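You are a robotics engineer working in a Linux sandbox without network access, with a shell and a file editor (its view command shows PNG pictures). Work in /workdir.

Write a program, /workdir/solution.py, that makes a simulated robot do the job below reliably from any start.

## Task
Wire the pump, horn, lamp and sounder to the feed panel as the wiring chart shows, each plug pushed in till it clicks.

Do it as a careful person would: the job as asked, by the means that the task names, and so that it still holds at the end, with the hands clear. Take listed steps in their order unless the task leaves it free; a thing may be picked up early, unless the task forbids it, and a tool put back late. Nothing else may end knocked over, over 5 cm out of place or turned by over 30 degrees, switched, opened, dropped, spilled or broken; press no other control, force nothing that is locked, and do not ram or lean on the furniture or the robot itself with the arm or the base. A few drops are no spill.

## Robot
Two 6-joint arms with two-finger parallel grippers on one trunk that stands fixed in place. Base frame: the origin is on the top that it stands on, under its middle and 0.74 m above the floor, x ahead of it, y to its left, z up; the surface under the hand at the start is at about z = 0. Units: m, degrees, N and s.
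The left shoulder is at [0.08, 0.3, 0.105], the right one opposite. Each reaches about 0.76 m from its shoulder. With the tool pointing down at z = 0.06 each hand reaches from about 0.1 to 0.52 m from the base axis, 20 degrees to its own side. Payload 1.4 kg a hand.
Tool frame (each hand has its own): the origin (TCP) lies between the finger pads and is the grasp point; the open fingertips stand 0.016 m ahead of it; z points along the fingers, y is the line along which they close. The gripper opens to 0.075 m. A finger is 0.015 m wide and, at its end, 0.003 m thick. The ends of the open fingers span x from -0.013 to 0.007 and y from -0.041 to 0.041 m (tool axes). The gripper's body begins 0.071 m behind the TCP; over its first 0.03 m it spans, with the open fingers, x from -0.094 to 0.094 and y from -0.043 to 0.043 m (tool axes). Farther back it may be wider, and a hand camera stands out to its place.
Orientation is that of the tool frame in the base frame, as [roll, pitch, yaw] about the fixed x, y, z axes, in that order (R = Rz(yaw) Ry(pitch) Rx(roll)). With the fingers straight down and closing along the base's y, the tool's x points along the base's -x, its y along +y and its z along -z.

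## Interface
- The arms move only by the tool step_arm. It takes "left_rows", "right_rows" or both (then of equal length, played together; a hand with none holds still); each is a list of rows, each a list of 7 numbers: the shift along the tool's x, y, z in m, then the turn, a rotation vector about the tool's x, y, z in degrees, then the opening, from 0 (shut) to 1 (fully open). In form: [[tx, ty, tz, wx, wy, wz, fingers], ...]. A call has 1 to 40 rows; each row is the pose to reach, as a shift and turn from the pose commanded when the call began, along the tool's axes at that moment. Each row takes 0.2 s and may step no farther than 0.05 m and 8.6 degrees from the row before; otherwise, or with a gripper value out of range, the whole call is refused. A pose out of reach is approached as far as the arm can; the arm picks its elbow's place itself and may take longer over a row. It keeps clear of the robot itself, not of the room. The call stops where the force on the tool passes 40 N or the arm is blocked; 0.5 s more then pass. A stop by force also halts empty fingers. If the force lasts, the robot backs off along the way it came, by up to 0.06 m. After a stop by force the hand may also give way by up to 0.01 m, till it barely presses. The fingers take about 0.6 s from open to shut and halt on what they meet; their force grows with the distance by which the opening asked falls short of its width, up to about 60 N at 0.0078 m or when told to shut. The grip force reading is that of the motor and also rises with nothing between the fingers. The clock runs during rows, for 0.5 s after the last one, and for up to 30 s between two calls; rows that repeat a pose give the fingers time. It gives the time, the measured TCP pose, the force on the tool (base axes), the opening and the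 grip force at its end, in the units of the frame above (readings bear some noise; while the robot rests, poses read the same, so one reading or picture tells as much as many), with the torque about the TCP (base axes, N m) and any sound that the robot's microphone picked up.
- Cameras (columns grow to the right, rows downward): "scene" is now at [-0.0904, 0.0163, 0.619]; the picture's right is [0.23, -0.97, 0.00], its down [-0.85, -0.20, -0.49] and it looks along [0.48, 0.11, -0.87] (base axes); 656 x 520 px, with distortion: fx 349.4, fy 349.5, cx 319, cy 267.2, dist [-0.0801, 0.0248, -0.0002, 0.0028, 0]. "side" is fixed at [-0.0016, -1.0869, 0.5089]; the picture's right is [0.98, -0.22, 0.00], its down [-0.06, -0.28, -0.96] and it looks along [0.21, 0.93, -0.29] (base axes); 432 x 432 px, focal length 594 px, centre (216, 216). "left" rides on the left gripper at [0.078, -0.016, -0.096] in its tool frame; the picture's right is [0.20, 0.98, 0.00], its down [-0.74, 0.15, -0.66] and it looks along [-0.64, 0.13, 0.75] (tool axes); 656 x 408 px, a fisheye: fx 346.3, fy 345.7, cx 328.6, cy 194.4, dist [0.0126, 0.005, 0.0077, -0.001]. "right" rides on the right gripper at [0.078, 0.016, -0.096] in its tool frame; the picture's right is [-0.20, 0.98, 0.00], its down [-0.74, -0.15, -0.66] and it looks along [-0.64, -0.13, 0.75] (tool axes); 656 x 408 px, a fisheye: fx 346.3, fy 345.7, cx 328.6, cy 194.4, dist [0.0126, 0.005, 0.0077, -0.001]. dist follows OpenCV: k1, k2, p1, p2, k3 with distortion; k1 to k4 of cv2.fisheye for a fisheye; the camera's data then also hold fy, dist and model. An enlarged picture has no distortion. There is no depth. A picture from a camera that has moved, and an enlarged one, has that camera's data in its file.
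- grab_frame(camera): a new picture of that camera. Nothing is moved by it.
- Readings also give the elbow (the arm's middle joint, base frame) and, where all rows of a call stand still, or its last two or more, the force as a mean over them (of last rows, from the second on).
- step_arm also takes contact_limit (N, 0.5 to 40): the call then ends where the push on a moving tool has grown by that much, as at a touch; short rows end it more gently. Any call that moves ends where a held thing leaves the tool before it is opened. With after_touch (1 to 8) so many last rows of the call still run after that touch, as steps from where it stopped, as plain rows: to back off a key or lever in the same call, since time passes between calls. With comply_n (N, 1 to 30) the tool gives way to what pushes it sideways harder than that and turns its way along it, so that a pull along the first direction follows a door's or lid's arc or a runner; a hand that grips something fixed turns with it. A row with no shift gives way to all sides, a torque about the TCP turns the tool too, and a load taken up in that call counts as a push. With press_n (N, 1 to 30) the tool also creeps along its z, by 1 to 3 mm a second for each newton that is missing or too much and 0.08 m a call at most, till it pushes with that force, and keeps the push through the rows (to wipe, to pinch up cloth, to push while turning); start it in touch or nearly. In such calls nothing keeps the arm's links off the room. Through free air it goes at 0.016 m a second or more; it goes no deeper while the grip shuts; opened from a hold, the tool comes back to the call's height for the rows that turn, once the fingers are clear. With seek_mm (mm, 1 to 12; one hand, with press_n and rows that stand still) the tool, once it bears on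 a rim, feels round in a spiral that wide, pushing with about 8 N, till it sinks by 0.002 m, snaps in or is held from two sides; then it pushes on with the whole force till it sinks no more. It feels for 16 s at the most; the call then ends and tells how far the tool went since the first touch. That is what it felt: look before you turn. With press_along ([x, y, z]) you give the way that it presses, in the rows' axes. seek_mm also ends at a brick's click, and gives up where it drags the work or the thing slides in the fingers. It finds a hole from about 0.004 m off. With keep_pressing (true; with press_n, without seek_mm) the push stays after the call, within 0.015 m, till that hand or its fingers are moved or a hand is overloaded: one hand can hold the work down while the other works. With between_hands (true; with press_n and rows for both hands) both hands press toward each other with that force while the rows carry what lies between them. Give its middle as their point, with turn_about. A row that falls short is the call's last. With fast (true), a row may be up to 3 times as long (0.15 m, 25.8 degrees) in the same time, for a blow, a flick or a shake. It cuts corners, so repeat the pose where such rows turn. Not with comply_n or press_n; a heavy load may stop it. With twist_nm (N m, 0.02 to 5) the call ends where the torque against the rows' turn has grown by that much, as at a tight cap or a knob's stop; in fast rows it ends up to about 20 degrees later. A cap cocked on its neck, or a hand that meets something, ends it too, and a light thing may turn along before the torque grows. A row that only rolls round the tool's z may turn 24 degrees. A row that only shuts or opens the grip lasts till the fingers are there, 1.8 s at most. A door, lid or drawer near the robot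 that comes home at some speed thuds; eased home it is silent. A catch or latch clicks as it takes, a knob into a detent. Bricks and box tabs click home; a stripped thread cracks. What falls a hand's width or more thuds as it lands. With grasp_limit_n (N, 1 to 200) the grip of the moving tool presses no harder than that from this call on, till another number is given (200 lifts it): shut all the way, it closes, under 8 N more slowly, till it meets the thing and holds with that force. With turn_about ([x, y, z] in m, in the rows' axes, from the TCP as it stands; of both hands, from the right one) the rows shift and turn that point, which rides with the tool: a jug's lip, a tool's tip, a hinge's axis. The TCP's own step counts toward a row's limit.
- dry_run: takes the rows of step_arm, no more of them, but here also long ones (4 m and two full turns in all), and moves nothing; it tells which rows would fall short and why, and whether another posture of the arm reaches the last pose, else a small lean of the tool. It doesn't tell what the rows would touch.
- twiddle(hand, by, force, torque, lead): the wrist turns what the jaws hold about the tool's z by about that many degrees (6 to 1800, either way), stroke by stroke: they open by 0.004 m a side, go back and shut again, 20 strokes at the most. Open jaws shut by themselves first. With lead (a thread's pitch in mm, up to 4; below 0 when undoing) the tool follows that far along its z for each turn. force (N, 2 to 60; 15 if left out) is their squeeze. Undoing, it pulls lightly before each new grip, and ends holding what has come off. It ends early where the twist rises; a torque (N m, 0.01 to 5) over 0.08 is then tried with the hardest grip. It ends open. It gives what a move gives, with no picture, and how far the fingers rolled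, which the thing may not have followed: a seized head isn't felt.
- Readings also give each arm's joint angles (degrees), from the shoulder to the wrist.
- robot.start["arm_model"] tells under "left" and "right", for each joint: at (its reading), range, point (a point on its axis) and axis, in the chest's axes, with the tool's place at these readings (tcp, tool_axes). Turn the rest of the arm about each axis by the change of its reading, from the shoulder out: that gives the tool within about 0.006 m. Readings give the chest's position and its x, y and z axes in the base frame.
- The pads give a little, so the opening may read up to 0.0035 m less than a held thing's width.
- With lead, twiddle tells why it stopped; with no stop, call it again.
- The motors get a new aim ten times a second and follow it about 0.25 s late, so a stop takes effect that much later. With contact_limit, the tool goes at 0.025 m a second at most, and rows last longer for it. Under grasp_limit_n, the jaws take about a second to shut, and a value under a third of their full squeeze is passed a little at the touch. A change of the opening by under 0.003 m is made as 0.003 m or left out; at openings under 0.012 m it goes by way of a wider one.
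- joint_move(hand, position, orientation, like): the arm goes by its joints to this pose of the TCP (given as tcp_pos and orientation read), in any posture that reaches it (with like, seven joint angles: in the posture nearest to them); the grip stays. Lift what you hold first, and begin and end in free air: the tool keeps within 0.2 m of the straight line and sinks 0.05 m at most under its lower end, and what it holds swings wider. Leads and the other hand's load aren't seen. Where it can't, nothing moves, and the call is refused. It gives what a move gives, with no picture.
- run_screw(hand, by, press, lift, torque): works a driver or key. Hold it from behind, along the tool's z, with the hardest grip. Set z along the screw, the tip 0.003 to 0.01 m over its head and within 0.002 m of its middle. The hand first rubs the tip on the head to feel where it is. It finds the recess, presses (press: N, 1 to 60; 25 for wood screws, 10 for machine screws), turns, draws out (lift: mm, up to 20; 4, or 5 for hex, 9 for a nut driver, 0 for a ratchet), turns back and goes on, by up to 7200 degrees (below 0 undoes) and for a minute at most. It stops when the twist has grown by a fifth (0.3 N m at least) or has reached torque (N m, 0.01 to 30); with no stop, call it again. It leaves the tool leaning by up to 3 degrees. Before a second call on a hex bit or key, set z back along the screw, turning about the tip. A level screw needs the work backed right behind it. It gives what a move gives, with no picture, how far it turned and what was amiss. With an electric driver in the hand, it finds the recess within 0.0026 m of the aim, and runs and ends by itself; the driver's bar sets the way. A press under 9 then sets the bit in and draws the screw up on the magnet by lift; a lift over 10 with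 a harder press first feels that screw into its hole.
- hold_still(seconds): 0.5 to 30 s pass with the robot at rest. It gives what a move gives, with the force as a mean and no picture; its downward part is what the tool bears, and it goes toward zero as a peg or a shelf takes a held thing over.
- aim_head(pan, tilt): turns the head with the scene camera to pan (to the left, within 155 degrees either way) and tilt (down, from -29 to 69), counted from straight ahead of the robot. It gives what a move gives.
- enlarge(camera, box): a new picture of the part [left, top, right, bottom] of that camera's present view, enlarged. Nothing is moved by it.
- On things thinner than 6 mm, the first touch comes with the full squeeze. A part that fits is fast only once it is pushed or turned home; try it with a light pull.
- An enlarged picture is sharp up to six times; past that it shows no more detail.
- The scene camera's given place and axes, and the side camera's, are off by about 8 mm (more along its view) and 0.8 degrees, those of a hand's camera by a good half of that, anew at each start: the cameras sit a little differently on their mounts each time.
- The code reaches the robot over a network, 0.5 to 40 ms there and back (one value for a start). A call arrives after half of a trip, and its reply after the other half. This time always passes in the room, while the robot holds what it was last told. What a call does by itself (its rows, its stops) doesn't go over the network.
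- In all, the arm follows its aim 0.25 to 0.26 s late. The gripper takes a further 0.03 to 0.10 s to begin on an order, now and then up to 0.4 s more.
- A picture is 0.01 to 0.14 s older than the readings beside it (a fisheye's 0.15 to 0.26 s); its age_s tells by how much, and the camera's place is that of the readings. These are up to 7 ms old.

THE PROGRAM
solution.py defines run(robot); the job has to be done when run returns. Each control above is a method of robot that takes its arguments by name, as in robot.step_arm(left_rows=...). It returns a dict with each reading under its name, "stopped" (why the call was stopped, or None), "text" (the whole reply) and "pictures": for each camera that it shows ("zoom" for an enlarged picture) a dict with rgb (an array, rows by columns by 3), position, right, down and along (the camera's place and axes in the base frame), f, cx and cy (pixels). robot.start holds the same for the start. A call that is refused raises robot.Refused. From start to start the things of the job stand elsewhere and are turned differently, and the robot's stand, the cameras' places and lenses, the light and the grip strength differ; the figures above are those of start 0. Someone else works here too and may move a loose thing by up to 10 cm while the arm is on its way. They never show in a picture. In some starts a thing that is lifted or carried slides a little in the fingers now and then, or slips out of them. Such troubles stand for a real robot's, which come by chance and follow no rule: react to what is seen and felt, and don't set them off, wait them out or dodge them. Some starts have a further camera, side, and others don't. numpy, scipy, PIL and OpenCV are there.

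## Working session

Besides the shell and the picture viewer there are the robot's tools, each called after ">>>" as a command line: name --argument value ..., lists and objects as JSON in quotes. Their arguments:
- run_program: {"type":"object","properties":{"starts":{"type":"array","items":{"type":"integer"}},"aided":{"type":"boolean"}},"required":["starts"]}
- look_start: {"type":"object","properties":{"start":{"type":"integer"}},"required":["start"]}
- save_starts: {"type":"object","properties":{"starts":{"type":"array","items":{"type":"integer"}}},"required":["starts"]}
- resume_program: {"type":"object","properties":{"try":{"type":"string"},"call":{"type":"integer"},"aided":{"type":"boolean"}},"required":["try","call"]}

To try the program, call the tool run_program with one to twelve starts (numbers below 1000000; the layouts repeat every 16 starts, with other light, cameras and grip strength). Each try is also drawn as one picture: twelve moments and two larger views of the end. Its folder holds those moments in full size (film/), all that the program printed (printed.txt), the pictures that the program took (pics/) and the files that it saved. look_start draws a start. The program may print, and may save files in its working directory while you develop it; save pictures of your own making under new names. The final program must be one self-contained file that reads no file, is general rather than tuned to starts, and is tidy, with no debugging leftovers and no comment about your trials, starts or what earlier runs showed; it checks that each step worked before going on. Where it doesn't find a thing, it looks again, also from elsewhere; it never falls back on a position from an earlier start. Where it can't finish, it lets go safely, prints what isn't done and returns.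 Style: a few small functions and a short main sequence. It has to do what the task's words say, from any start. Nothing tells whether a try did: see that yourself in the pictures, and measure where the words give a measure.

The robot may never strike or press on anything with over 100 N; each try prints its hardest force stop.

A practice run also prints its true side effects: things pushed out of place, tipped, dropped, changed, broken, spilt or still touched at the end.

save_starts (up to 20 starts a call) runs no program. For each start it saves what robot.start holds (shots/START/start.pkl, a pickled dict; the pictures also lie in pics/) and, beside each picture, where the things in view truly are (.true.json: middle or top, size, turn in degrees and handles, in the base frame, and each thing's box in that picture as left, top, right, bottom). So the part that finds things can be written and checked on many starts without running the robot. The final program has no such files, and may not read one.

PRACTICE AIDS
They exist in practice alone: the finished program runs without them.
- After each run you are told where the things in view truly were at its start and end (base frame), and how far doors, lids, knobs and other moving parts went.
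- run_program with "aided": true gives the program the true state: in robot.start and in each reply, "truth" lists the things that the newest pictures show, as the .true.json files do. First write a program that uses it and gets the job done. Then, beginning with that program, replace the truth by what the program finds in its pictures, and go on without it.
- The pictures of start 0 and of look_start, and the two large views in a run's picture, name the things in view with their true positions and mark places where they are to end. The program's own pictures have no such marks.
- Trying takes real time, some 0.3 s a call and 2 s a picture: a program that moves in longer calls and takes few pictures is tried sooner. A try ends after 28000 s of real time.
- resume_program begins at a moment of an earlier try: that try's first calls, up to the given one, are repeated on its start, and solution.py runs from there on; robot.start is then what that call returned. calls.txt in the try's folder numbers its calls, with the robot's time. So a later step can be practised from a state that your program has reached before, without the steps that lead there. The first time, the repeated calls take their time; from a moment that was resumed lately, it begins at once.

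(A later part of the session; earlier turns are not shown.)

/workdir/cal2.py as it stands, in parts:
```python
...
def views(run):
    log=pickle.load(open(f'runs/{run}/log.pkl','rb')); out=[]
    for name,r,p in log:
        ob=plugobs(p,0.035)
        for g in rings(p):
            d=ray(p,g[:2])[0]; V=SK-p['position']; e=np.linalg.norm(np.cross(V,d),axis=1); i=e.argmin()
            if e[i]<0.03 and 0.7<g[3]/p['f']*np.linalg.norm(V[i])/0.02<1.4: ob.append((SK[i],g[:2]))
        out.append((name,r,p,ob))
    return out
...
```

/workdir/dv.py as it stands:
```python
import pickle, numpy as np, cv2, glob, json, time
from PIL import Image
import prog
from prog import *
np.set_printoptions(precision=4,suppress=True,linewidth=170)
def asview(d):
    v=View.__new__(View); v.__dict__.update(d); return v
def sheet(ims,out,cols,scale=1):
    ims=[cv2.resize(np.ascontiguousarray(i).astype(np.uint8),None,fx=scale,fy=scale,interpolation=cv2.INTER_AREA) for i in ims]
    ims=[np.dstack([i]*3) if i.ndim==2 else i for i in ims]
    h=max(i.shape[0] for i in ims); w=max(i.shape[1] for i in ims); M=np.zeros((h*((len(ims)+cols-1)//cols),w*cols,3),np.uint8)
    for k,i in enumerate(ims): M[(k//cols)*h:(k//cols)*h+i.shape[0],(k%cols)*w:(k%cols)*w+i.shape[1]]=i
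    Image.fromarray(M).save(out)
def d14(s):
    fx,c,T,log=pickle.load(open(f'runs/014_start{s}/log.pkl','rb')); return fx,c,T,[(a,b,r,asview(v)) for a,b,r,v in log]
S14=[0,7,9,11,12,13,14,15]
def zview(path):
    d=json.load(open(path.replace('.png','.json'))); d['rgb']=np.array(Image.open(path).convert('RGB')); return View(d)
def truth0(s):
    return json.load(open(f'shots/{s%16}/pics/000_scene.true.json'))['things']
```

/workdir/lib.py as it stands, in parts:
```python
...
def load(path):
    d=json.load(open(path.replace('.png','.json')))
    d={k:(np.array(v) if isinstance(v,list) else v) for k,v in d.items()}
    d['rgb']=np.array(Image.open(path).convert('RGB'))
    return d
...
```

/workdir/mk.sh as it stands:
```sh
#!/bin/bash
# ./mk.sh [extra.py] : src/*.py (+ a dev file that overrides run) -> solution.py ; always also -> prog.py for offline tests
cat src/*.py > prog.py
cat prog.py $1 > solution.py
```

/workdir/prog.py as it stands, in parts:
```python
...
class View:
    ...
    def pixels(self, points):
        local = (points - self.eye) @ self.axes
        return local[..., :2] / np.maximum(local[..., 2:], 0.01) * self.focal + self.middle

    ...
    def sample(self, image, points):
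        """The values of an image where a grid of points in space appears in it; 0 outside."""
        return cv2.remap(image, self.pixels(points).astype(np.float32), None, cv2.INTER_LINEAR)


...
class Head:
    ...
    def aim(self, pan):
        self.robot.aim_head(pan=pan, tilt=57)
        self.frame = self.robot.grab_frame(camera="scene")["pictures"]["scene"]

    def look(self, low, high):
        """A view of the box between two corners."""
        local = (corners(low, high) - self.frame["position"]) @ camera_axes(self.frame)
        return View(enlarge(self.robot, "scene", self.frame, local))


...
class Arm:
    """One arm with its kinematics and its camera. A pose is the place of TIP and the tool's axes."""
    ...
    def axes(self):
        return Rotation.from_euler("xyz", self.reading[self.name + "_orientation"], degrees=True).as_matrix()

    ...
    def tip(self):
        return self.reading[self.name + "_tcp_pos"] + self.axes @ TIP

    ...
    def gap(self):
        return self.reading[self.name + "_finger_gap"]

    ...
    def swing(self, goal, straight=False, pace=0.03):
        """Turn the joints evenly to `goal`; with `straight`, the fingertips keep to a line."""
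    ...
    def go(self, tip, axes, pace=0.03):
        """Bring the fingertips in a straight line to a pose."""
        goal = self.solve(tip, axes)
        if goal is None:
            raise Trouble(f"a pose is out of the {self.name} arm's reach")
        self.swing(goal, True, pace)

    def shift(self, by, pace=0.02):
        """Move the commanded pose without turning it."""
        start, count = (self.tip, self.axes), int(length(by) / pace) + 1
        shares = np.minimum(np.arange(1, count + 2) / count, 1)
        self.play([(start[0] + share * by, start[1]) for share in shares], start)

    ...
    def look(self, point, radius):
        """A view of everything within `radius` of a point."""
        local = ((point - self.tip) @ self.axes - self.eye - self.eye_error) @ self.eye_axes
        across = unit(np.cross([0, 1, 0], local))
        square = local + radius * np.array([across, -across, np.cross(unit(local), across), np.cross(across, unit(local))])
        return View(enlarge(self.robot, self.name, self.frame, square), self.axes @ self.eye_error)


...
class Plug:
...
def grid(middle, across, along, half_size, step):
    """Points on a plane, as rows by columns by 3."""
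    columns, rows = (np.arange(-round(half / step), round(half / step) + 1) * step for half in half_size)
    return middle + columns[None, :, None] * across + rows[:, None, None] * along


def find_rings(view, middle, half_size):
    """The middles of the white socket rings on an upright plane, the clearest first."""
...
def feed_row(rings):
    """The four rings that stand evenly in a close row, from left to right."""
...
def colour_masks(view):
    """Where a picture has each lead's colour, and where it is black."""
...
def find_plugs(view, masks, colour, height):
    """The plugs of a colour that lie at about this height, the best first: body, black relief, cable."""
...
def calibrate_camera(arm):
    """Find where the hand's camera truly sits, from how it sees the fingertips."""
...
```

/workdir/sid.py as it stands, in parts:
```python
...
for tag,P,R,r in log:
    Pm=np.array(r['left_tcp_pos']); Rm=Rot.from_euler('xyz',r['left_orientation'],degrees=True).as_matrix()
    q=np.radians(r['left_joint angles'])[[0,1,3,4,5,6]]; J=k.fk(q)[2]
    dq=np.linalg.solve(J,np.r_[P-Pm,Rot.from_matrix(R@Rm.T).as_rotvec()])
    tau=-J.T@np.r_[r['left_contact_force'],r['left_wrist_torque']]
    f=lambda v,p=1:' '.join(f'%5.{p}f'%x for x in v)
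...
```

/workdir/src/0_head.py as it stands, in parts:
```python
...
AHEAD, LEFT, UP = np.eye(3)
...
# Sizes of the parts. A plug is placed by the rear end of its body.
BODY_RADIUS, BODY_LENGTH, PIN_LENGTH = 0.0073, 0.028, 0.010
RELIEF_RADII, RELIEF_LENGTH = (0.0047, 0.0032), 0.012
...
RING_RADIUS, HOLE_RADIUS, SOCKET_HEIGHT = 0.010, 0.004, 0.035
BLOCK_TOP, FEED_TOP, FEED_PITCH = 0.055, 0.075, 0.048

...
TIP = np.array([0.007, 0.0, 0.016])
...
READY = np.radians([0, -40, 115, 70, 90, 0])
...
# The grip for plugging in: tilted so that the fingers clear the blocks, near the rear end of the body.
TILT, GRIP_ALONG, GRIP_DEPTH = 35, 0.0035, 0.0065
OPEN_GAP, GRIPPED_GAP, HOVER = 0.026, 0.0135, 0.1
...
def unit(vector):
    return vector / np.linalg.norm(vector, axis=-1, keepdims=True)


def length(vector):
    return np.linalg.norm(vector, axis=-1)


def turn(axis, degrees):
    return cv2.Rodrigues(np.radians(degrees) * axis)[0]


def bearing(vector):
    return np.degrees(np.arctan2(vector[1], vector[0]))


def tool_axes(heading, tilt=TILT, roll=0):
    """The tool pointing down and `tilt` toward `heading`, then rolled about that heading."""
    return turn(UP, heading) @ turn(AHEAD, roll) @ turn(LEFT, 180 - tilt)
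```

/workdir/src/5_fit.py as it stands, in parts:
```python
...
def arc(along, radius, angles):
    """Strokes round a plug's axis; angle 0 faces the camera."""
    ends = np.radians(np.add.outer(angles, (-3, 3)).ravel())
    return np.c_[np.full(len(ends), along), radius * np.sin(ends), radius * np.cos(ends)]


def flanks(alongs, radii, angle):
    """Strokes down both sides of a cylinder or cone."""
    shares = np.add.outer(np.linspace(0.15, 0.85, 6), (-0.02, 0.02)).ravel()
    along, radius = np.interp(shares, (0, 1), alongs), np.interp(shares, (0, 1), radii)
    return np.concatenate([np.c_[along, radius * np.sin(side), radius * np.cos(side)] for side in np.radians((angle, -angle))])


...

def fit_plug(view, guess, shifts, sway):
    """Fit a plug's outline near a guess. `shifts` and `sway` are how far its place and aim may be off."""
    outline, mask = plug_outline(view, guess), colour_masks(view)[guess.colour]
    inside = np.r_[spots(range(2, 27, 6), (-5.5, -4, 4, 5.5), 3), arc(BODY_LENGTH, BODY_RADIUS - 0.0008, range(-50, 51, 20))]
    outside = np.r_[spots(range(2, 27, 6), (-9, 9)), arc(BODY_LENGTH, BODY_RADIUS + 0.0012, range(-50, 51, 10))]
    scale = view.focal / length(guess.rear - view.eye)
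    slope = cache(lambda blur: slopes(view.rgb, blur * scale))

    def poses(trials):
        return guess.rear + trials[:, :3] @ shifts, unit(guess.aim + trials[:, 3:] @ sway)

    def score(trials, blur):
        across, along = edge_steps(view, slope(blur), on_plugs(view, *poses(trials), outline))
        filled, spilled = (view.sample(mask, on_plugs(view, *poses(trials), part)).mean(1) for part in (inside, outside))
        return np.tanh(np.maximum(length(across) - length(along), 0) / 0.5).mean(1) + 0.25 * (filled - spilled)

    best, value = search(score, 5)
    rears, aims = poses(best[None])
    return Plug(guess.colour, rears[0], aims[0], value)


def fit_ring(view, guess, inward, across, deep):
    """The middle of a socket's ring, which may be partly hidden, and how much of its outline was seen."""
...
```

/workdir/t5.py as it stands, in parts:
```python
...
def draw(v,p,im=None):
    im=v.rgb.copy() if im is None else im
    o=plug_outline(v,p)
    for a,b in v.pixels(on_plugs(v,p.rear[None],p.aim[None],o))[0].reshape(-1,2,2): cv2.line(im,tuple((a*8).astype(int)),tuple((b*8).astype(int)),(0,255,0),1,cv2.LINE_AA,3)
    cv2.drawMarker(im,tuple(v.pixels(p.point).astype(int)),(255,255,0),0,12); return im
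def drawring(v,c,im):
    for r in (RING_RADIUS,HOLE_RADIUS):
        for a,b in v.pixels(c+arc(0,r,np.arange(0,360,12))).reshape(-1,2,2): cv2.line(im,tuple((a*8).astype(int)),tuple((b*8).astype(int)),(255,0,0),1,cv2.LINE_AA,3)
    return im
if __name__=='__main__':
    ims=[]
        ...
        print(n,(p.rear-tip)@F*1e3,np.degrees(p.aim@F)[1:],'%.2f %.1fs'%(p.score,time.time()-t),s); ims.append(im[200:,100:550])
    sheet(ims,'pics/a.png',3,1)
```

>>> run_program --starts '[3,15]' --aided true

```text
start 3: the program ran to its end; ended at 591 s after 339 calls; force stops 7, the hardest at 43 N; side effects: none; picture: runs/015_start3/film.png
truly, at the start (base frame, m): orange lead middle [0.29, -0.145, 0.004]; orange plug middle [0.25, 0.089, 0.007], turned 24.0 degrees; orange plug middle [0.261, -0.385, 0.007], turned 168.0 degrees; grey lead middle [0.188, -0.131, 0.003]; grey plug middle [0.219, 0.112, 0.008], turned -7.0 degrees; grey plug middle [0.157, -0.374, 0.008], turned 173.0 degrees; brown lead middle [0.36, 0.059, 0.003]; brown plug middle [0.358, 0.303, 0.008], turned 0.0 degrees; brown plug middle [0.362, -0.186, 0.008], turned -180.0 degrees; purple lead middle [0.244, -0.063, 0.004]; purple plug middle [0.229, 0.182, 0.007], turned 3.0 degrees; purple plug middle [0.264, -0.307, 0.007], turned -176.0 degrees; yellow fuse middle [0.41, -0.465, 0.022], turned -90.0 degrees; red fuse middle [0.41, -0.505, 0.022], turned -90.0 degrees; blue fuse middle [0.41, -0.545, 0.022], turned -90.0 degrees; fuse rack middle [0.41, -0.545, 0.011], turned 0.0 degrees
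truly, at the end (base frame, m): orange lead middle [0.284, -0.007, 0.004]; orange plug middle [0.397, 0.187, 0.007], turned -58.0 degrees; orange plug middle [0.272, -0.245, 0.007], turned -177.0 degrees; grey lead middle [0.188, -0.131, 0.003]; grey plug middle [0.219, 0.112, 0.008], turned -7.0 degrees; grey plug middle [0.157, -0.374, 0.008], turned 173.0 degrees; brown lead middle [0.324, 0.108, 0.009]; brown plug middle [0.41, 0.279, 0.034], turned 91.0 degrees; brown plug middle [0.398, -0.107, 0.007], turned 39.0 degrees; purple lead middle [0.243, -0.062, 0.004]; purple plug middle [0.229, 0.182, 0.007], turned 3.0 degrees; purple plug middle [0.263, -0.306, 0.007], turned -173.0 degrees; deck wash pump middle [0.172, 0.73, 0.065], turned -90.0 degrees; new blue valve middle [0.055, 0.56, 0.013], turned -90.0 degrees; white rocker switch middle [0.24, -0.615, 0.017], turned -98.0 degrees; blue rocker switch middle [0.24, -0.557, 0.017], turned -94.0 degrees
the left arm was stopped: stopped in row 2 (left hand): the force on the tool passed its limit at 43 N (the readings are from after the stop); the commanded pose is now the measured one
the left arm was stopped: stopped in row 2 (left hand): the force on the tool passed its limit at 41 N (the readings are from after the stop); the commanded pose is now the measured one
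ok the device of row 3
the left arm was stopped: stopped in row 1 (left hand): the force on the tool passed its limit at 40 N (the readings are from after the stop); the commanded pose is now the measured one
the left arm was stopped: stopped in row 1 (left hand): the force on the tool passed its limit at 40 N (the readings are from after the stop); the commanded pose is now the measured one
the left arm was stopped: stopped in row 1 (left hand): the force on the tool passed its limit at 40 N (the readings are from after the stop); the commanded pose is now the measured one
the left arm was stopped: stopped in row 2 (left hand): the force on the tool passed its limit at 40 N (the readings are from after the stop); the commanded pose is now the measured one
the socket's ring is not in view
the left arm was stopped: stopped in row 1 (left hand): the force on the tool passed its limit at 40 N (the readings are from after the stop); the commanded pose is now the measured one
the socket's ring is not in view

start 15: the program ran to its end; ended at 161 s after 91 calls; force stops 0; side effects: none; picture: runs/015_start15/film.png
truly, at the start (base frame, m): orange lead middle [0.27, 0.074, 0.003]; orange plug middle [0.281, 0.319, 0.008], turned -2.0 degrees; orange plug middle [0.261, -0.17, 0.008], turned 178.0 degrees; grey lead middle [0.132, 0.011, 0.003]; grey plug middle [0.14, 0.256, 0.008], turned -2.0 degrees; grey plug middle [0.125, -0.233, 0.008], turned 178.0 degrees; brown lead middle [0.299, -0.146, 0.003]; brown plug middle [0.342, 0.095, 0.008], turned -10.0 degrees; brown plug middle [0.256, -0.387, 0.008], turned 170.0 degrees; purple lead middle [0.226, 0.026, 0.003]; purple plug middle [0.232, 0.271, 0.008], turned -1.0 degrees;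 purple plug middle [0.22, -0.218, 0.008], turned 178.0 degrees; yellow fuse middle [0.36, -0.465, 0.022], turned -90.0 degrees; red fuse middle [0.36, -0.505, 0.022], turned -90.0 degrees; blue fuse middle [0.36, -0.545, 0.022], turned -90.0 degrees; fuse rack middle [0.36, -0.545, 0.011], turned 0.0 degrees
truly, at the end (base frame, m): orange lead middle [0.246, 0.02, 0.009]; orange plug middle [0.356, 0.16, 0.033], turned 109.0 degrees; orange plug middle [0.262, -0.211, 0.007], turned 4.0 degrees; grey lead middle [0.132, 0.011, 0.003]; grey plug middle [0.14, 0.256, 0.008], turned -2.0 degrees; grey plug middle [0.125, -0.233, 0.008], turned 178.0 degrees; brown lead middle [0.299, -0.146, 0.003]; brown plug middle [0.342, 0.095, 0.008], turned -10.0 degrees; brown plug middle [0.256, -0.387, 0.008], turned 170.0 degrees; purple lead middle [0.224, 0.026, 0.003]; purple plug middle [0.232, 0.271, 0.008], turned -2.0 degrees; purple plug middle [0.22, -0.218, 0.008], turned 179.0 degrees; deck wash pump middle [0.122, 0.73, 0.065], turned -90.0 degrees; new blue valve middle [0.005, 0.56, 0.013], turned -90.0 degrees; new red valve middle [0.075, 0.56, 0.013], turned -90.0 degrees; white rocker switch middle [0.19, -0.615, 0.017], turned -98.0 degrees
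the left arm was stopped: stopped in row 1 (left hand): the arm was blocked; the commanded pose is now the measured one
```

```bash
cd /workdir; head -40 runs/015_start3/dev.txt | cut -c1-170; tail -22 runs/015_start15/dev.txt | cut -c1-170; cat > show.py <<'E'
import sys
from t5 import *
def getlog(run): return pickle.load(open(f'runs/{run}/log.pkl','rb'))
def view_of(d):
    v=asview(d); v.rgb=cv2.imdecode(d['rgb'],1); return v
def show(run,a,b,cols=4,scale=0.5):
    ims={}
    for e in getlog(run):
        if e[0] not in('plug','ring') or not a<=e[1]<=b: continue
        v=view_of(e[2]); im=ims.setdefault(e[1],v.rgb.copy())
        if e[0]=='plug': draw(v,Plug(**e[6]),im)
        else: drawring(v,e[6],im)
        cv2.putText(im,str(e[1]),(5,30),0,1,(255,0,0),2)
    sheet(list(ims.values()),'pics/a.png',cols,scale)
if __name__=='__main__': show(sys.argv[1],int(sys.argv[2]),int(sys.argv[3]),*([int(sys.argv[4]),float(sys.argv[5])] if len(sys.argv)>4 else []))
E
python show.py 015_start15 0 200
```

```text
[('feed 1', 'orange', array([426.5,  37.4,  35. ])), ('the device of row 1', 'orange', array([425. , 155.2,  35. ])), ('feed 2', 'grey', array([426.9, -11.1,  35. ])), ('
left [-2.9 -1.8  7.5] [-4.9 -2.2  2.4]
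right [ 3.5 -5.4 -1.7] [ 2.5 10.3  6.5]
options [('orange', False, 0.8), ('grey', False, inf), ('brown', False, 0.4), ('purple', False, 1.3)]
DO 28 the device of row 3 brown left -10 0 [357.9 299.1   7.3] 90
  fit 31 brown 0.70 moved [-0.5  9.8 -5.7] hd 86.7 pitch 1.1 | est-true [-4.   2.1 -3.8] 0.0 90
  fit 33 brown 0.71 moved [ 2.2  1.  -0.1] hd 86.7 pitch 2.4 | est-true [-1.9  3.  -3.6] 0.0 90
  fit 37 brown 0.75 moved [-0.8  4.2 -1.6] hd 87.3 pitch 3.3 | est-true [-2.8  7.3 -4.9] 0.0 90
  fit 43 brown 0.80 moved [-1.7  1.1 -3.6] hd 87.9 pitch 2.7 | est-true [-3.6  7.4 -8.7] 0.0 90
   # 45 [] stopped in row 2 (left hand): the force on the tool passed its limit at 43 N (the readings are from after the stop); the commanded pose is now the measured one
TROUBLE the left arm was stopped: stopped in row 2 (left hand): the force on the tool passed its limit at 43 N (the readings are from after the stop); the commanded pose 
options [('orange', False, 0.8), ('grey', False, inf), ('brown', False, 0.4), ('purple', False, 1.3)]
DO 51 the device of row 3 brown left -10 0 [356.2 300.1   7.3] 90
  fit 54 brown 0.70 moved [ 1.3 -2.2  2.3] hd 87.9 pitch -2.8 | est-true [-4.9 -7.9  3.4] 1.0 90
  fit 56 brown 0.69 moved [ 1.4  2.5 -3.5] hd 87.3 pitch -0.3 | est-true [-3.5 -5.4  0.4] 1.0 90
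  fit 61 brown 0.76 moved [ 0.5  7.9 -4.3] hd 88.2 pitch 2.2 | est-true [-3.2  2.5 -3.3] 1.0 90
  fit 67 brown 0.78 moved [-2.   2.4 -2.2] hd 90.8 pitch 2.1 | est-true [-2.8  5.  -5.5] 2.0 90
   # 72 [] stopped in row 2 (left hand): the force on the tool passed its limit at 41 N (the readings are from after the stop); the commanded pose is now the measured one
TROUBLE the left arm was stopped: stopped in row 2 (left hand): the force on the tool passed its limit at 41 N (the readings are from after the stop); the commanded pose 
options [('orange', False, 0.8), ('grey', False, inf), ('brown', False, 0.4), ('purple', False, 1.4)]
DO 78 the device of row 3 brown left -10 0 [354.6 299.7   7.3] 90
  fit 81 brown 0.68 moved [-1.1 -1.9  2.7] hd 88.9 pitch -2.5 | est-true [-4.5 -8.6  3.9] 2.0 90
  fit 83 brown 0.70 moved [ 2.1  3.9 -4.2] hd 89.7 pitch -0.2 | est-true [-2.5 -4.7  0.2] 2.0 90
  fit 85 brown 0.73 moved [ 1.8  3.4 -3.2] hd 89.7 pitch 1.4 | est-true [-0.7 -1.2 -2.7] 2.0 90
  fit 91 brown 0.75 moved [-1.6  6.5 -2.5] hd 90.7 pitch 2.2 | est-true [-2.6  5.3 -5. ] 2.0 90
  fit 100 brown 0.67 moved [ 3.2  1.6 -1.6] hd 1.3 pitch 2.7 | est-true [ 7.2  2.  -3.2] 97.0 91
  ring 100 0.35 moved [18.8  7.3 -8.9] at [437.6 280.1  28.6]
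  fit 107 brown 0.70 moved [ 3.1  0.6 -1.4] hd 1.4 pitch 1.4 | est-true [ 9.7  3.4 -5.2] 90.0 89
  ring 107 0.29 moved [-1.7 -0.2  1. ] at [436.  279.8  29.6]
  fit 113 brown 0.69 moved [ 2.6  0.4 -1.2] hd 1.6 pitch 2.8 | est-true [12.1  3.1 -5.7] 91.0 89
  ring 113 0.27 moved [1.4 0.3 0.1] at [437.4 280.2  29.7]
   # 128 ['heard: snap'] None
options [('orange', False, 0.8), ('grey', False, inf), ('brown', True, 0.0), ('purple', False, 1.3)]
DO 135 feed 3 brown left 0 0 [ 357.9 -138.4    7.3] -67
  fit 138 brown 0.77 moved [ 3.4 -5.3 -5.8] hd -73.7 pitch 4.3 | est-true [  9.4 -20.5  -2.1] 21.0 90
  fit 140 brown 0.84 moved [-0.3  1.6  0.3] hd -72.8 pitch 4.8 | est-true [  9.3 -18.8  -1.7] 21.0 90
  fit 144 brown 0.86 moved [-5.   2.8  3.5] hd -72.6 pitch 3.0 | est-true [  4.4 -16.    1.4] 21.0 90
  fit 150 brown 0.88 moved [-3.  -0.3 -3.3] hd -72.5 pitch 2.5 | est-true [  1.3 -16.3  -2.1] 21.0 90
   # 156 [] stopped in row 1 (left hand): the force on the tool passed its limit at 40 N (the readings are from after the stop); the commanded pose is now the measured on
TROUBLE the left arm was stopped: stopped in row 1 (left hand): the force on the tool passed its limit at 40 N (the readings are from after the stop); the commanded pose 
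[('feed 1', 'orange', array([391.5,  49.7,  35. ])), ('the device of row 1', 'orange', array([393.2, 171. ,  35. ])), ('feed 2', 'grey', array([390.7,   0.1,  35. ])), ('
left [-6.9  2.2  8.8] [-18.  -21.2   8.8]
right [-1.5 -3.7  1.5] [ -9.9 -16.7  -7.9]
options [('orange', False, 0.9), ('grey', False, inf), ('brown', False, inf), ('purple', False, inf)]
DO 28 the device of row 1 orange left -10 0 [299.4 336.9   7.3] 82
  fit 31 orange 0.70 moved [  3.6  21.2 -20.1] hd 88.8 pitch 3.2 | est-true [  2.2   5.1 -11.3] -2.0 90
  fit 33 orange 0.74 moved [-3.7  0.9  5.8] hd 88.4 pitch 2.4 | est-true [-1.4  6.  -5.6] -2.0 90
  fit 38 orange 0.76 moved [-0.8 -3.4  2.9] hd 87.9 pitch 1.3 | est-true [-2.1  2.6 -3. ] -2.0 90
  fit 44 orange 0.78 moved [-1.4 -0.1 -2.4] hd 88.4 pitch 0.5 | est-true [-2.5  2.4 -5.6] -2.0 90
  fit 53 orange 0.58 moved [-0.1  1.  -3. ] hd 2.8 pitch -5.0 | est-true [ 0.3 -7.2  2.9] 77.0 89
  ring 53 0.76 moved [ 9.4  0.3 -6.1] at [384.6 150.1  37.7]
  fit 60 orange 0.77 moved [2.4 0.1 0.3] hd -0.7 pitch 5.7 | est-true [ 3.1 -6.9  6.3] 115.0 93
  ring 60 0.30 moved [-0.1  3.2  3.3] at [384.5 153.4  41. ]
  fit 63 orange 0.78 moved [ 2.7  0.2 -0.6] hd -0.3 pitch 6.5 | est-true [ 6.5 -5.1  4.9] 113.0 93
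  ring 63 0.30 moved [-1.8  0.9 -0.2] at [382.7 154.3  40.8]
   # 85 [] stopped in row 1 (left hand): the arm was blocked; the commanded pose is now the measured one
TROUBLE the left arm was stopped: stopped in row 1 (left hand): the arm was blocked; the commanded pose is now the measured one
options [('orange', False, inf), ('grey', False, inf), ('brown', False, inf), ('purple', False, inf)]
```

View /workdir/pics/a.png

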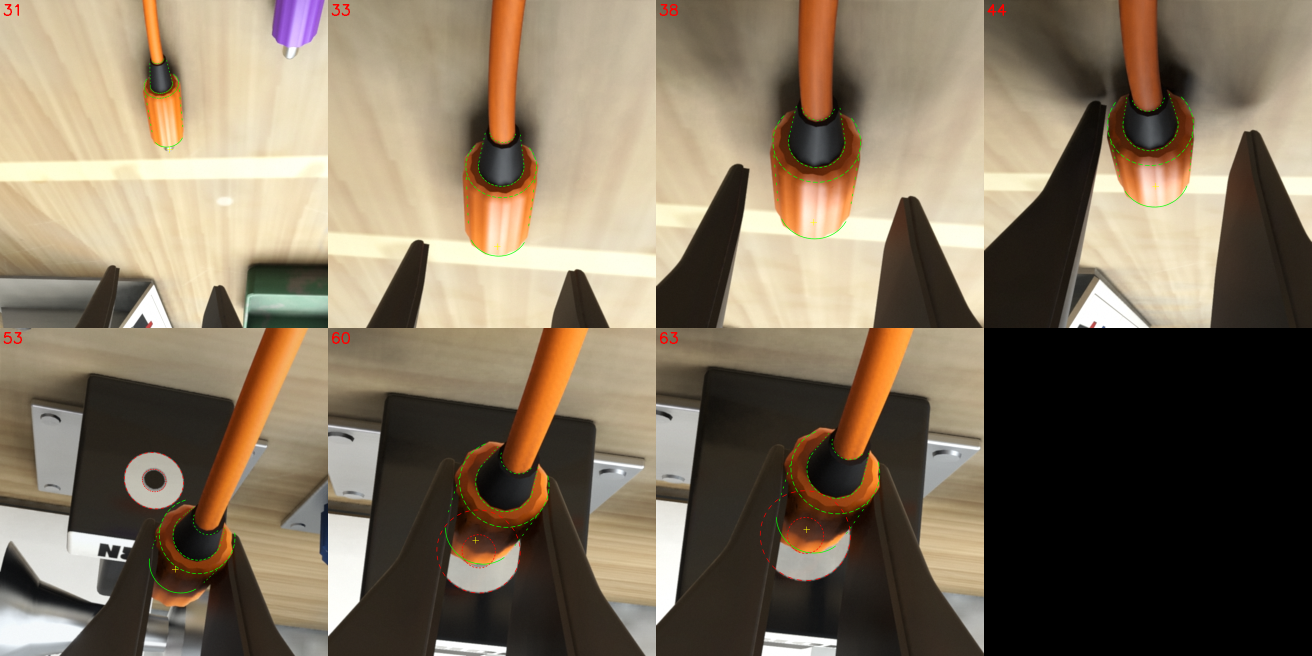

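```bash
cd /workdir && python - <<'E'
from show import *
ims=[]
for run,n in (('015_start15',44),('015_start15',60),('015_start3',43),('015_start3',113),('015_start3',31),('015_start15',33)):
    e=[e for e in getlog(run) if e[0]=='plug' and e[1]==n][0]; v=view_of(e[2]); p=Plug(**e[6])
    c=v.pixels(p.rear+0.008*p.aim); s=v.focal/length(p.rear-v.eye)*(0.013 if n not in(31,33) else 0.02)
    ims.append(cv2.resize(cv2.getRectSubPix(v.rgb,(int(2*s),int(2*s)),tuple(c)),(440,440),interpolation=cv2.INTER_CUBIC))
sheet(ims,'pics/a.png',3,1)
E
```

```text
(no output)
```

View /workdir/pics/a.png

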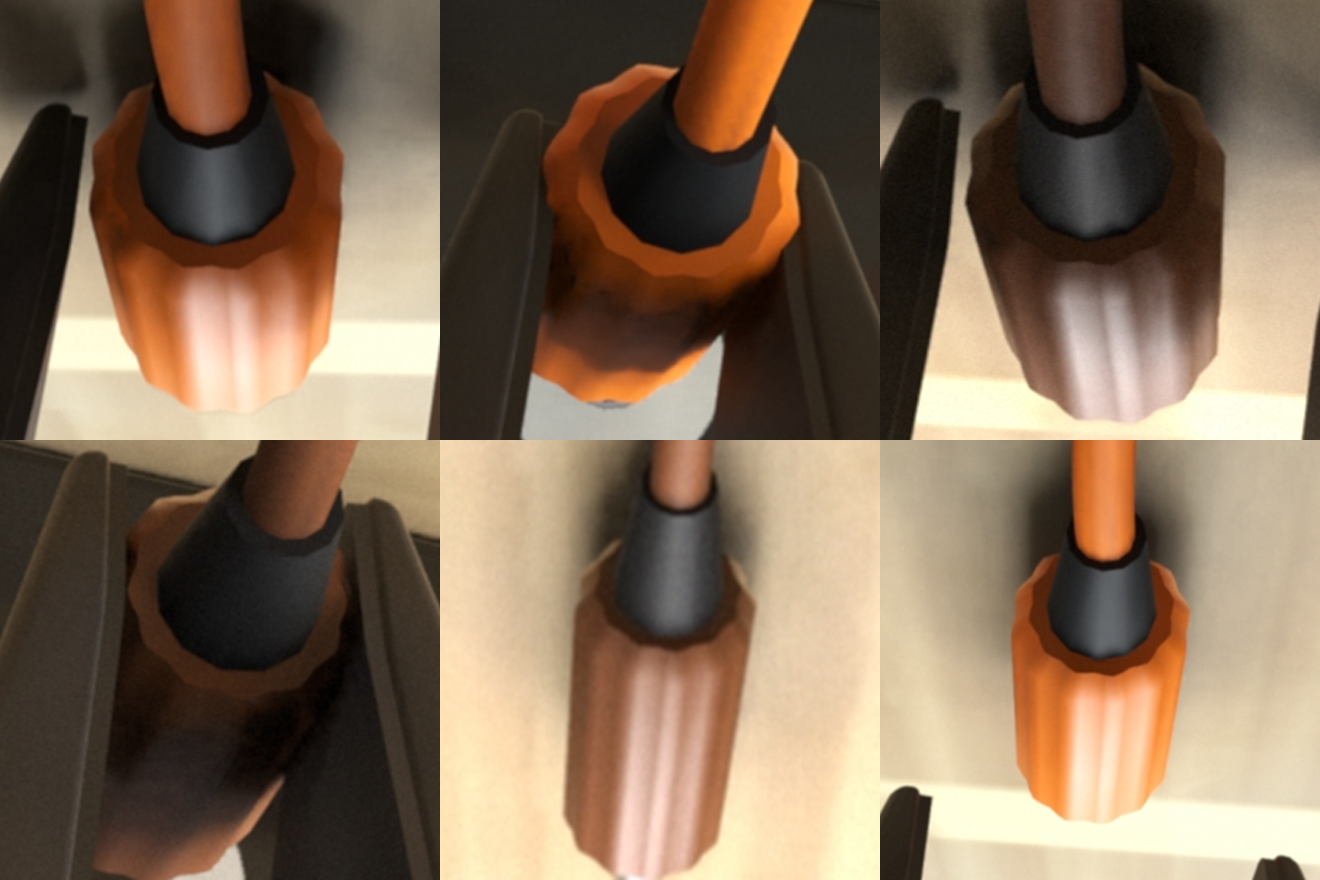

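```bash
cd /workdir && cat > d3.py <<'E'
def run(robot):
    a=Arm(robot,'left'); a.shift(np.array([-0.04,0,0.01])); calibrate_camera(a); a.swing(READY); a.opening=1
    P=np.array([0.234,0.329,0.0075])
    a.go(P+(0.02,0.0,0.05),tool_axes(0,5)); v=a.look(P,0.035)
    import pickle; pickle.dump(v.__dict__,open('v.pkl','wb'))
E
./mk.sh d3.py; python - <<'E'
from dv import *
for s in S14[:5]:
    fx,c,T,L=d14(s)
    for tag,name,r,v in L:
        if tag!='row': continue
        try: row=feed_row(find_rings(v,np.array([fx,c,.035]),(0.14,0.06)))
        except Trouble: continue
        pitch=length(row[0]-row[3])/3; out=[]
        for q in row[[0,3]]:
            G=grid(q,LEFT,UP,(0.013,0.013),0.0001); w=v.sample(np.float32(v.rgb.min(2)),G); hi=np.percentile(w,85); lo=np.percentile(w,15)
            m=np.uint8(w>(hi+lo)/2); cs,H=cv2.findContours(m,cv2.RETR_CCOMP,1); cs=sorted(cs,key=cv2.contourArea)[::-1]
            out.append([np.sqrt(cv2.contourArea(k)/np.pi)*0.1*0.048/pitch for k in cs[:2]])
        print(s,name,np.mean(out,0).round(2),end='; ')
E
```

```text
0 left [9.51 3.43]; 0 right [9.79 3.37]; 7 left [9.86 3.48]; 7 right [9.72 3.28]; 9 left [9.68 3.49]; 9 right [9.67 3.44]; 11 left [9.67 3.48]; 11 right [9.75 3.46]; 12 left [9.56 3.42]; 12 right [9.64 3.37]; 
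```

>>> run_program --starts '[0]'

```text
start 0: the program ran to its end; ended at 11 s after 6 calls; force stops 0; side effects: none; picture: runs/016_start0/film.png
truly, at the start (base frame, m): orange lead middle [0.323, 0.043, 0.003]; orange plug middle [0.355, 0.285, 0.008], turned -8.0 degrees; orange plug middle [0.291, -0.2, 0.008], turned 173.0 degrees; grey lead middle [0.177, 0.077, 0.003]; grey plug middle [0.183, 0.322, 0.008], turned -2.0 degrees; grey plug middle [0.17, -0.168, 0.008], turned 179.0 degrees; brown lead middle [0.391, 0.05, 0.003]; brown plug middle [0.398, 0.294, 0.008], turned -2.0 degrees; brown plug middle [0.385, -0.195, 0.008], turned 179.0 degrees; purple lead middle [0.234, 0.084, 0.003]; purple plug middle [0.234, 0.329, 0.008], turned 0.0 degrees; purple plug middle [0.234, -0.16, 0.008], turned -180.0 degrees; yellow fuse middle [0.41, -0.315, 0.022], turned -90.0 degrees; red fuse middle [0.41, -0.355, 0.022], turned -90.0 degrees; blue fuse middle [0.41, -0.395, 0.022], turned -90.0 degrees; fuse rack middle [0.41, -0.395, 0.011], turned 0.0 degrees
truly, at the end (base frame, m): orange lead middle [0.323, 0.043, 0.003]; orange plug middle [0.355, 0.285, 0.008], turned -8.0 degrees; orange plug middle [0.291, -0.2, 0.008], turned 173.0 degrees; grey lead middle [0.177, 0.077, 0.003]; grey plug middle [0.183, 0.322, 0.008], turned -2.0 degrees; grey plug middle [0.17, -0.168, 0.008], turned 179.0 degrees; brown lead middle [0.391, 0.05, 0.003]; brown plug middle [0.398, 0.294, 0.008], turned -2.0 degrees; brown plug middle [0.385, -0.195, 0.008], turned 179.0 degrees; purple lead middle [0.234, 0.084, 0.003]; purple plug middle [0.234, 0.329, 0.008], turned 0.0 degrees; purple plug middle [0.234, -0.16, 0.008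], turned -180.0 degrees; yellow fuse middle [0.41, -0.315, 0.022], turned -90.0 degrees; red fuse middle [0.41, -0.355, 0.022], turned -90.0 degrees; blue fuse middle [0.41, -0.395, 0.022], turned -90.0 degrees; fuse rack middle [0.41, -0.395, 0.011], turned 0.0 degrees
```

```bash
cd /workdir && python - <<'E'
from dv import *
v=asview(pickle.load(open('runs/016_start0/v.pkl','rb')))
p=find_plugs(v,colour_masks(v),'purple',0.0075)[0]; print(p)
F=np.stack([p.aim,unit(np.cross(v.eye-p.rear,p.aim))])
G=grid(p.rear+0.013*p.aim,F[0],F[1],(0.031,0.011),0.00005); im=v.sample(v.rgb,G)
for k in range(0,im.shape[1],20): cv2.line(im,(k,0),(k,8 if k%100 else 20),(255,0,0),1)
for k in range(0,im.shape[0],20): cv2.line(im,(0,k),(8 if k%100 else 20,k),(255,0,0),1)
sheet([im],'pics/a.png',1); print(length(v.eye-p.rear))
E
```

```text
Plug(colour='purple', rear=array([0.2349, 0.3175, 0.0075]), aim=array([0., 1., 0.]), score=np.float64(1.0))
0.16618006276414327
```

View /workdir/pics/a.png

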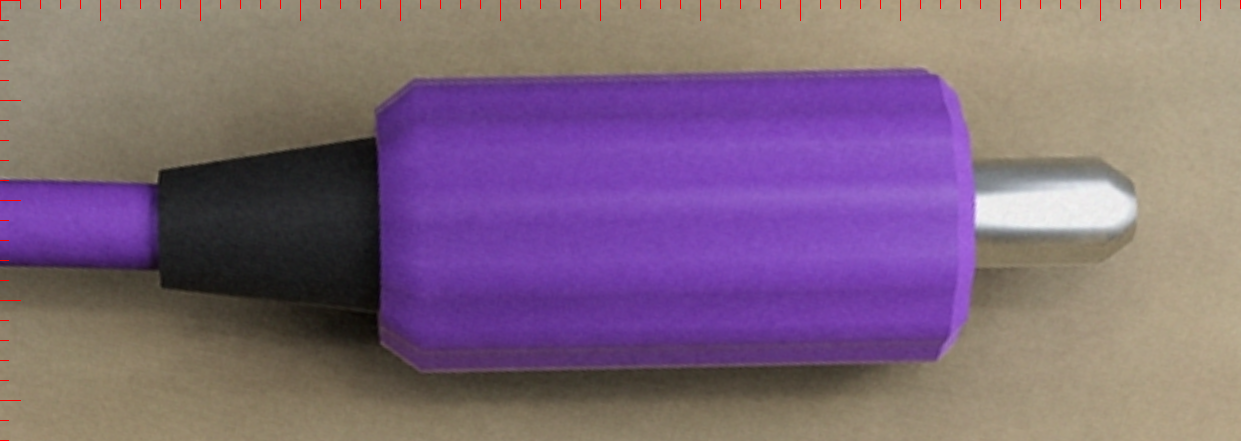

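```bash
cd /workdir
python - <<'E'
s=open('src/0_head.py').read()
i=s.index('BODY_RADIUS, BODY_LENGTH'); j=s.index('BLOCK_TOP, FEED')
s=s[:i]+'''BODY_RADIUS, BODY_LENGTH, PIN_LENGTH = 0.0074, 0.030, 0.009
FACE_RADIUS, SHOULDERS = 0.0059, (0.002, 0.0284)
RELIEF_RADII, RELIEF_LENGTH = (0.00445, 0.003), 0.011
CABLE_RADIUS, LEAD_REACH = 0.0022, 0.38
RING_RADIUS, HOLE_RADIUS, SOCKET_HEIGHT = 0.00975, 0.0034, 0.035
'''+s[j:]
s=s.replace("35, 0.0035, 0.0065","35, 0.0055, 0.0065")
open('src/0_head.py','w').write(s)
s=open('src/5_fit.py').read()
i=s.index("    return np.concatenate([\n        arc(0, BODY"); j=s.index("def fit_plug")
s=s[:i]+'''    parts = [arc(SHOULDERS[1], BODY_RADIUS, range(-60, 61, 6)), flanks(SHOULDERS, (BODY_RADIUS, BODY_RADIUS), body),
             arc(0, RELIEF_RADII[0], range(-100, 101, 10)), flanks((0, -RELIEF_LENGTH), RELIEF_RADII, relief),
             arc(-RELIEF_LENGTH, CABLE_RADIUS, range(-75, 76, 15))]
    if behind > 0:
        parts += [arc(0, FACE_RADIUS, range(-108, 109, 12)), arc(-RELIEF_LENGTH, RELIEF_RADII[1], range(-75, 76, 15)),
                  arc(SHOULDERS[0], BODY_RADIUS, np.r_[-125:-84:8, 85:126:8])]
    else:
        parts[2] = arc(SHOULDERS[0], BODY_RADIUS, range(-60, 61, 6))
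    return np.concatenate(parts)


'''+s[j:]
s=s.replace("arc(BODY_LENGTH, BODY_RADIUS - 0.0008","arc(SHOULDERS[1], BODY_RADIUS - 0.0008").replace("arc(BODY_LENGTH, BODY_RADIUS + 0.0012","arc(SHOULDERS[1], BODY_RADIUS + 0.0012")
open('src/5_fit.py','w').write(s)
s=open('devlog.py').read().replace("0.013*p.aim","0.014*p.aim"); open('devlog.py','w').write(s)
E
./mk.sh; cat > t6.py <<'E'
from show import *
import sys
def tdir(r,t):
    lead=[l for l in r['truth'] if l['name']==t['name'].replace('plug','lead')]
    if not lead: return np.zeros(3)+np.nan
    c=min(np.array(lead[0]['corners']),key=lambda c:length(c-t['centre'])); return unit(t['centre']-c)
def refit(run):
  for e in getlog(run):
    if e[0]=='plug':
        v=view_of(e[2]); p=fit_plug(v,Plug(**e[3]),e[4],e[5]); t=e[7]; r=e[8]
        name='left' if length(v.eye-r['left_tcp_pos'])<0.2 else 'right'
        A=Rotation.from_euler('xyz',r[name+'_orientation'],degrees=True).as_matrix(); tip=r[name+'_tcp_pos']+A@TIP; F=A@turn(LEFT,145).T
        print(e[1],p.colour[0],'%.2f'%p.score,'gap %.1f'%(r[name+'_finger_gap']*1e3),'hand',((p.rear-tip)@F*1e3).round(1),np.degrees(p.aim@F)[1:].round(1),'est-true',((p.rear+0.014*p.aim-t['centre'])*1e3).round(1),'hd %.0f/%.0f'%(bearing(p.aim),bearing(tdir(r,t))),'pitch %.1f/%d'%(np.degrees(p.aim[2]),90-t['tilt']),end='')
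        last=p,t,e[1]
        print()
    if e[0]=='ring':
        v=view_of(e[2]); c,s=fit_ring(v,e[3],AHEAD,e[4],e[5]); print('    ring %.2f'%s,(c*1e3).round(1))
def push(run,a,b):
    for e in getlog(run):
        if e[0]=='step' and a<=e[1]<=b:
            r=e[3]; n='left' if 'left_rows' in e[2] else 'right'; A=Rotation.from_euler('xyz',r[n+'_orientation'],degrees=True).as_matrix(); tip=r[n+'_tcp_pos']+A@TIP; F=A@turn(LEFT,145).T
            t=min([t for t in r['truth'] if t['name'].endswith('plug')],key=lambda t:length(tip-t['centre']))
            print(e[1],(tip*1e3).round(1),'yaw %.1f pitch %.1f'%(bearing(F[:,0]),np.degrees(F[2,0])),'F',r[n+'_contact_force'],'T',r[n+'_wrist_torque'],'true',(np.array(t['centre'])*1e3).astype(int),t['tilt'],'%.0f'%bearing(tdir(r,t)))
if __name__=='__main__':
    if len(sys.argv)>2: push(sys.argv[1],int(sys.argv[2]),int(sys.argv[3]))
    else: refit(sys.argv[1])
E
python t6.py 015_start15; python t6.py 015_start3 | sed -n 9,22p; python t6.py 015_start15 64 86; python t6.py 015_start3 114 130
```

```text
64 [338.  153.   34.3] yaw -1.6 pitch 7.9 F [-4.7, 2.3, -1.3] T [0.05, 0.04, 0.12] true [345 160  32] 93 -2
65 [339.5 152.3  35.1] yaw -1.6 pitch 7.9 F [-3.3, 2.2, -1.5] T [0.09, 0.02, 0.08] true [346 159  33] 93 -2
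66 [339.5 152.6  35.2] yaw -1.6 pitch 7.9 F [-0.6, -1.2, -0.1] T [0.02, 0.03, 0.09] true [346 160  33] 93 0
67 [339.5 153.6  35.1] yaw -1.6 pitch 7.9 F [2.8, -4.2, 1.0] T [0.05, 0.04, 0.07] true [346 160  33] 93 -3
68 [338.5 153.2  34.2] yaw -1.6 pitch 7.8 F [3.0, -3.6, 0.6] T [0.03, 0.03, 0.04] true [346 161  32] 93 0
69 [340.6 154.3  34.8] yaw -1.6 pitch 7.9 F [-4.4, 1.8, -0.9] T [0.07, 0.05, 0.07] true [347 161  33] 93 -3
70 [343.4 153.7  34.4] yaw -1.6 pitch 7.8 F [-4.2, 1.5, -1.0] T [0.04, 0.05, 0.05] true [350 160  32] 93 -2
71 [345.  154.4  34.6] yaw -1.8 pitch 7.6 F [-8.0, 2.9, 1.9] T [-0.04, -0.16, 0.12] true [351 161  33] 93 -3
72 [345.6 154.8  34.3] yaw -1.9 pitch 7.2 F [-10.0, 3.1, 3.9] T [0.01, -0.2, 0.14] true [352 161  33] 92 -2
73 [346.9 154.5  35. ] yaw -1.7 pitch 8.0 F [-3.5, -1.0, 4.6] T [0.09, 0.08, 0.04] true [353 161  33] 93 -2
74 [348.7 155.   35.1] yaw -1.5 pitch 8.2 F [-11.1, 3.6, 2.9] T [0.07, 0.13, 0.03] true [354 161  33] 93 0
75 [349.7 155.1  35.4] yaw -1.4 pitch 8.4 F [-14.0, 2.3, 4.1] T [0.1, 0.03, 0.1] true [355 161  33] 93 0
76 [350.6 155.5  35.2] yaw -1.3 pitch 8.3 F [-17.1, 1.7, 7.0] T [0.13, 0.04, 0.08] true [355 161  33] 93 0
77 [351.4 155.6  35.7] yaw -1.3 pitch 8.2 F [-17.8, 3.2, 5.3] T [0.08, 0.06, 0.08] true [355 161  33] 93 0
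78 [352.  155.6  35.9] yaw -1.2 pitch 8.3 F [-22.6, 3.2, 4.9] T [0.1, -0.01, 0.15] true [355 161  33] 94 0
79 [352.9 156.1  35.8] yaw -1.2 pitch 8.2 F [-27.6, 4.9, 7.4] T [-0.01, -0.04, 0.13] true [356 161  32] 94 0
80 [353.6 156.3  35.5] yaw -1.2 pitch 8.2 F [-30.1, 3.6, 10.2] T [0.18, 0.07, 0.16] true [356 161  32] 95 0
81 [354.2 156.3  35.1] yaw -1.2 pitch 8.1 F [-31.2, 6.7, 7.1] T [-0.05, 0.09, 0.13] true [356 161  32] 96 0
82 [354.6 156.3  35.4] yaw -1.2 pitch 8.2 F [-26.6, 3.3, 8.0] T [0.09, 0.29, 0.11] true [356 161  32] 97 0
83 [354.8 156.5  35.4] yaw -1.2 pitch 8.2 F [-26.1, 3.0, 10.3] T [0.2, 0.5, 0.08] true [356 161  31] 97 0
84 [355.3 156.5  35.5] yaw -1.2 pitch 8.2 F [-29.7, 4.7, 9.7] T [-0.06, 0.27, 0.12] true [356 161  31] 97 -3
85 [350.9 155.1  32.9] yaw -1.7 pitch 7.2 F [-3.5, -2.9, 0.6] T [0.13, 0.11, 0.04] true [356 161  31] 97 -3
86 [352.  156.1  33.6] yaw -1.4 pitch 7.3 F [-3.3, 1.2, -0.2] T [-0.05, 0.09, -0.02] true [356 160  33] 93 -2
114 [384.1 276.   26.8] yaw -0.9 pitch -7.1 F [-6.0, -0.1, -1.8] T [0.02, -0.03, 0.02] true [393 277  36] 90 3
115 [384.4 277.   26.6] yaw -0.7 pitch -7.2 F [-2.1, -0.3, 1.3] T [0.0, 0.01, 0.03] true [393 277  36] 90 3
116 [383.9 276.1  25.5] yaw -0.9 pitch -7.4 F [-2.8, 0.0, 0.0] T [0.01, 0.03, 0.04] true [393 277  35] 89 2
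117 [385.3 276.1  26. ] yaw -0.8 pitch -7.2 F [-6.1, 0.2, -2.3] T [0.03, -0.01, 0.03] true [395 277  35] 90 2
118 [385.2 277.1  26.4] yaw -0.7 pitch -7.2 F [-1.1, 0.2, 0.4] T [0.02, -0.02, 0.03] true [395 277  35] 90 2
119 [386.6 276.8  25.7] yaw -0.7 pitch -7.3 F [-4.9, -0.4, -1.2] T [0.05, 0.01, 0.06] true [396 277  35] 89 2
120 [391.2 276.4  26.1] yaw -0.8 pitch -7.3 F [-5.1, 0.7, -1.9] T [0.02, -0.08, 0.04] true [400 276  35] 89 3
121 [391.3 276.5  25.9] yaw -0.8 pitch -7.5 F [-5.5, -0.3, -2.3] T [0.02, -0.07, 0.05] true [400 276  35] 89 3
122 [391.2 276.8  25.6] yaw -0.6 pitch -8.0 F [-5.8, 1.0, -2.1] T [0.02, -0.11, 0.01] true [400 276  35] 89 3
123 [392.1 276.6  25.9] yaw -0.7 pitch -7.7 F [-3.1, 0.2, 2.3] T [0.03, 0.11, 0.07] true [400 276  35] 89 3
124 [392.5 276.2  25.9] yaw -0.9 pitch -7.6 F [-5.8, 0.9, 2.5] T [-0.05, 0.13, 0.02] true [400 276  34] 89 3
125 [393.2 276.9  26.2] yaw -0.8 pitch -7.5 F [-11.7, -0.1, 1.3] T [-0.02, -0.04, 0.02] true [401 276  34] 89 2
126 [393.7 277.2  26.4] yaw -0.7 pitch -7.4 F [-14.4, 1.8, 0.7] T [0.0, -0.06, 0.0] true [401 276  34] 89 2
127 [398.9 278.4  26.4] yaw -0.5 pitch -6.6 F [-18.6, 1.6, 0.2] T [0.0, 0.02, 0.03] true [405 279  34] 90 2
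128 [404.  278.9  26.5] yaw -0.5 pitch -6.5 F [-21.6, 1.8, -2.0] T [0.01, -0.12, 0.04] true [410 279  34] 90 2
129 [400.5 278.6  25.4] yaw -0.8 pitch -7.6 F [-8.8, 0.6, 0.6] T [-0.1, -0.16, 0.02] true [410 279  34] 89 2
130 [406.5 278.9  26.7] yaw -0.7 pitch -6.2 F [0.8, 0.3, 1.3] T [0.05, 0.1, 0.03] true [410 279  34] 89 2Traceback (most recent call last):
  File "/workdir/t6.py", line 26, in <module>
    else: refit(sys.argv[1])
          ~~~~~^^^^^^^^^^^^^
  File "/workdir/t6.py", line 11, in refit
    name='left' if length(v.eye-r['left_tcp_pos'])<0.2 else 'right'
                                ~^^^^^^^^^^^^^^^^
KeyError: 'left_tcp_pos'
Traceback (most recent call last):
  File "/workdir/t6.py", line 26, in <module>
    else: refit(sys.argv[1])
          ~~~~~^^^^^^^^^^^^^
  File "/workdir/t6.py", line 11, in refit
    name='left' if length(v.eye-r['left_tcp_pos'])<0.2 else 'right'
                                ~^^^^^^^^^^^^^^^^
KeyError: 'left_tcp_pos'
```

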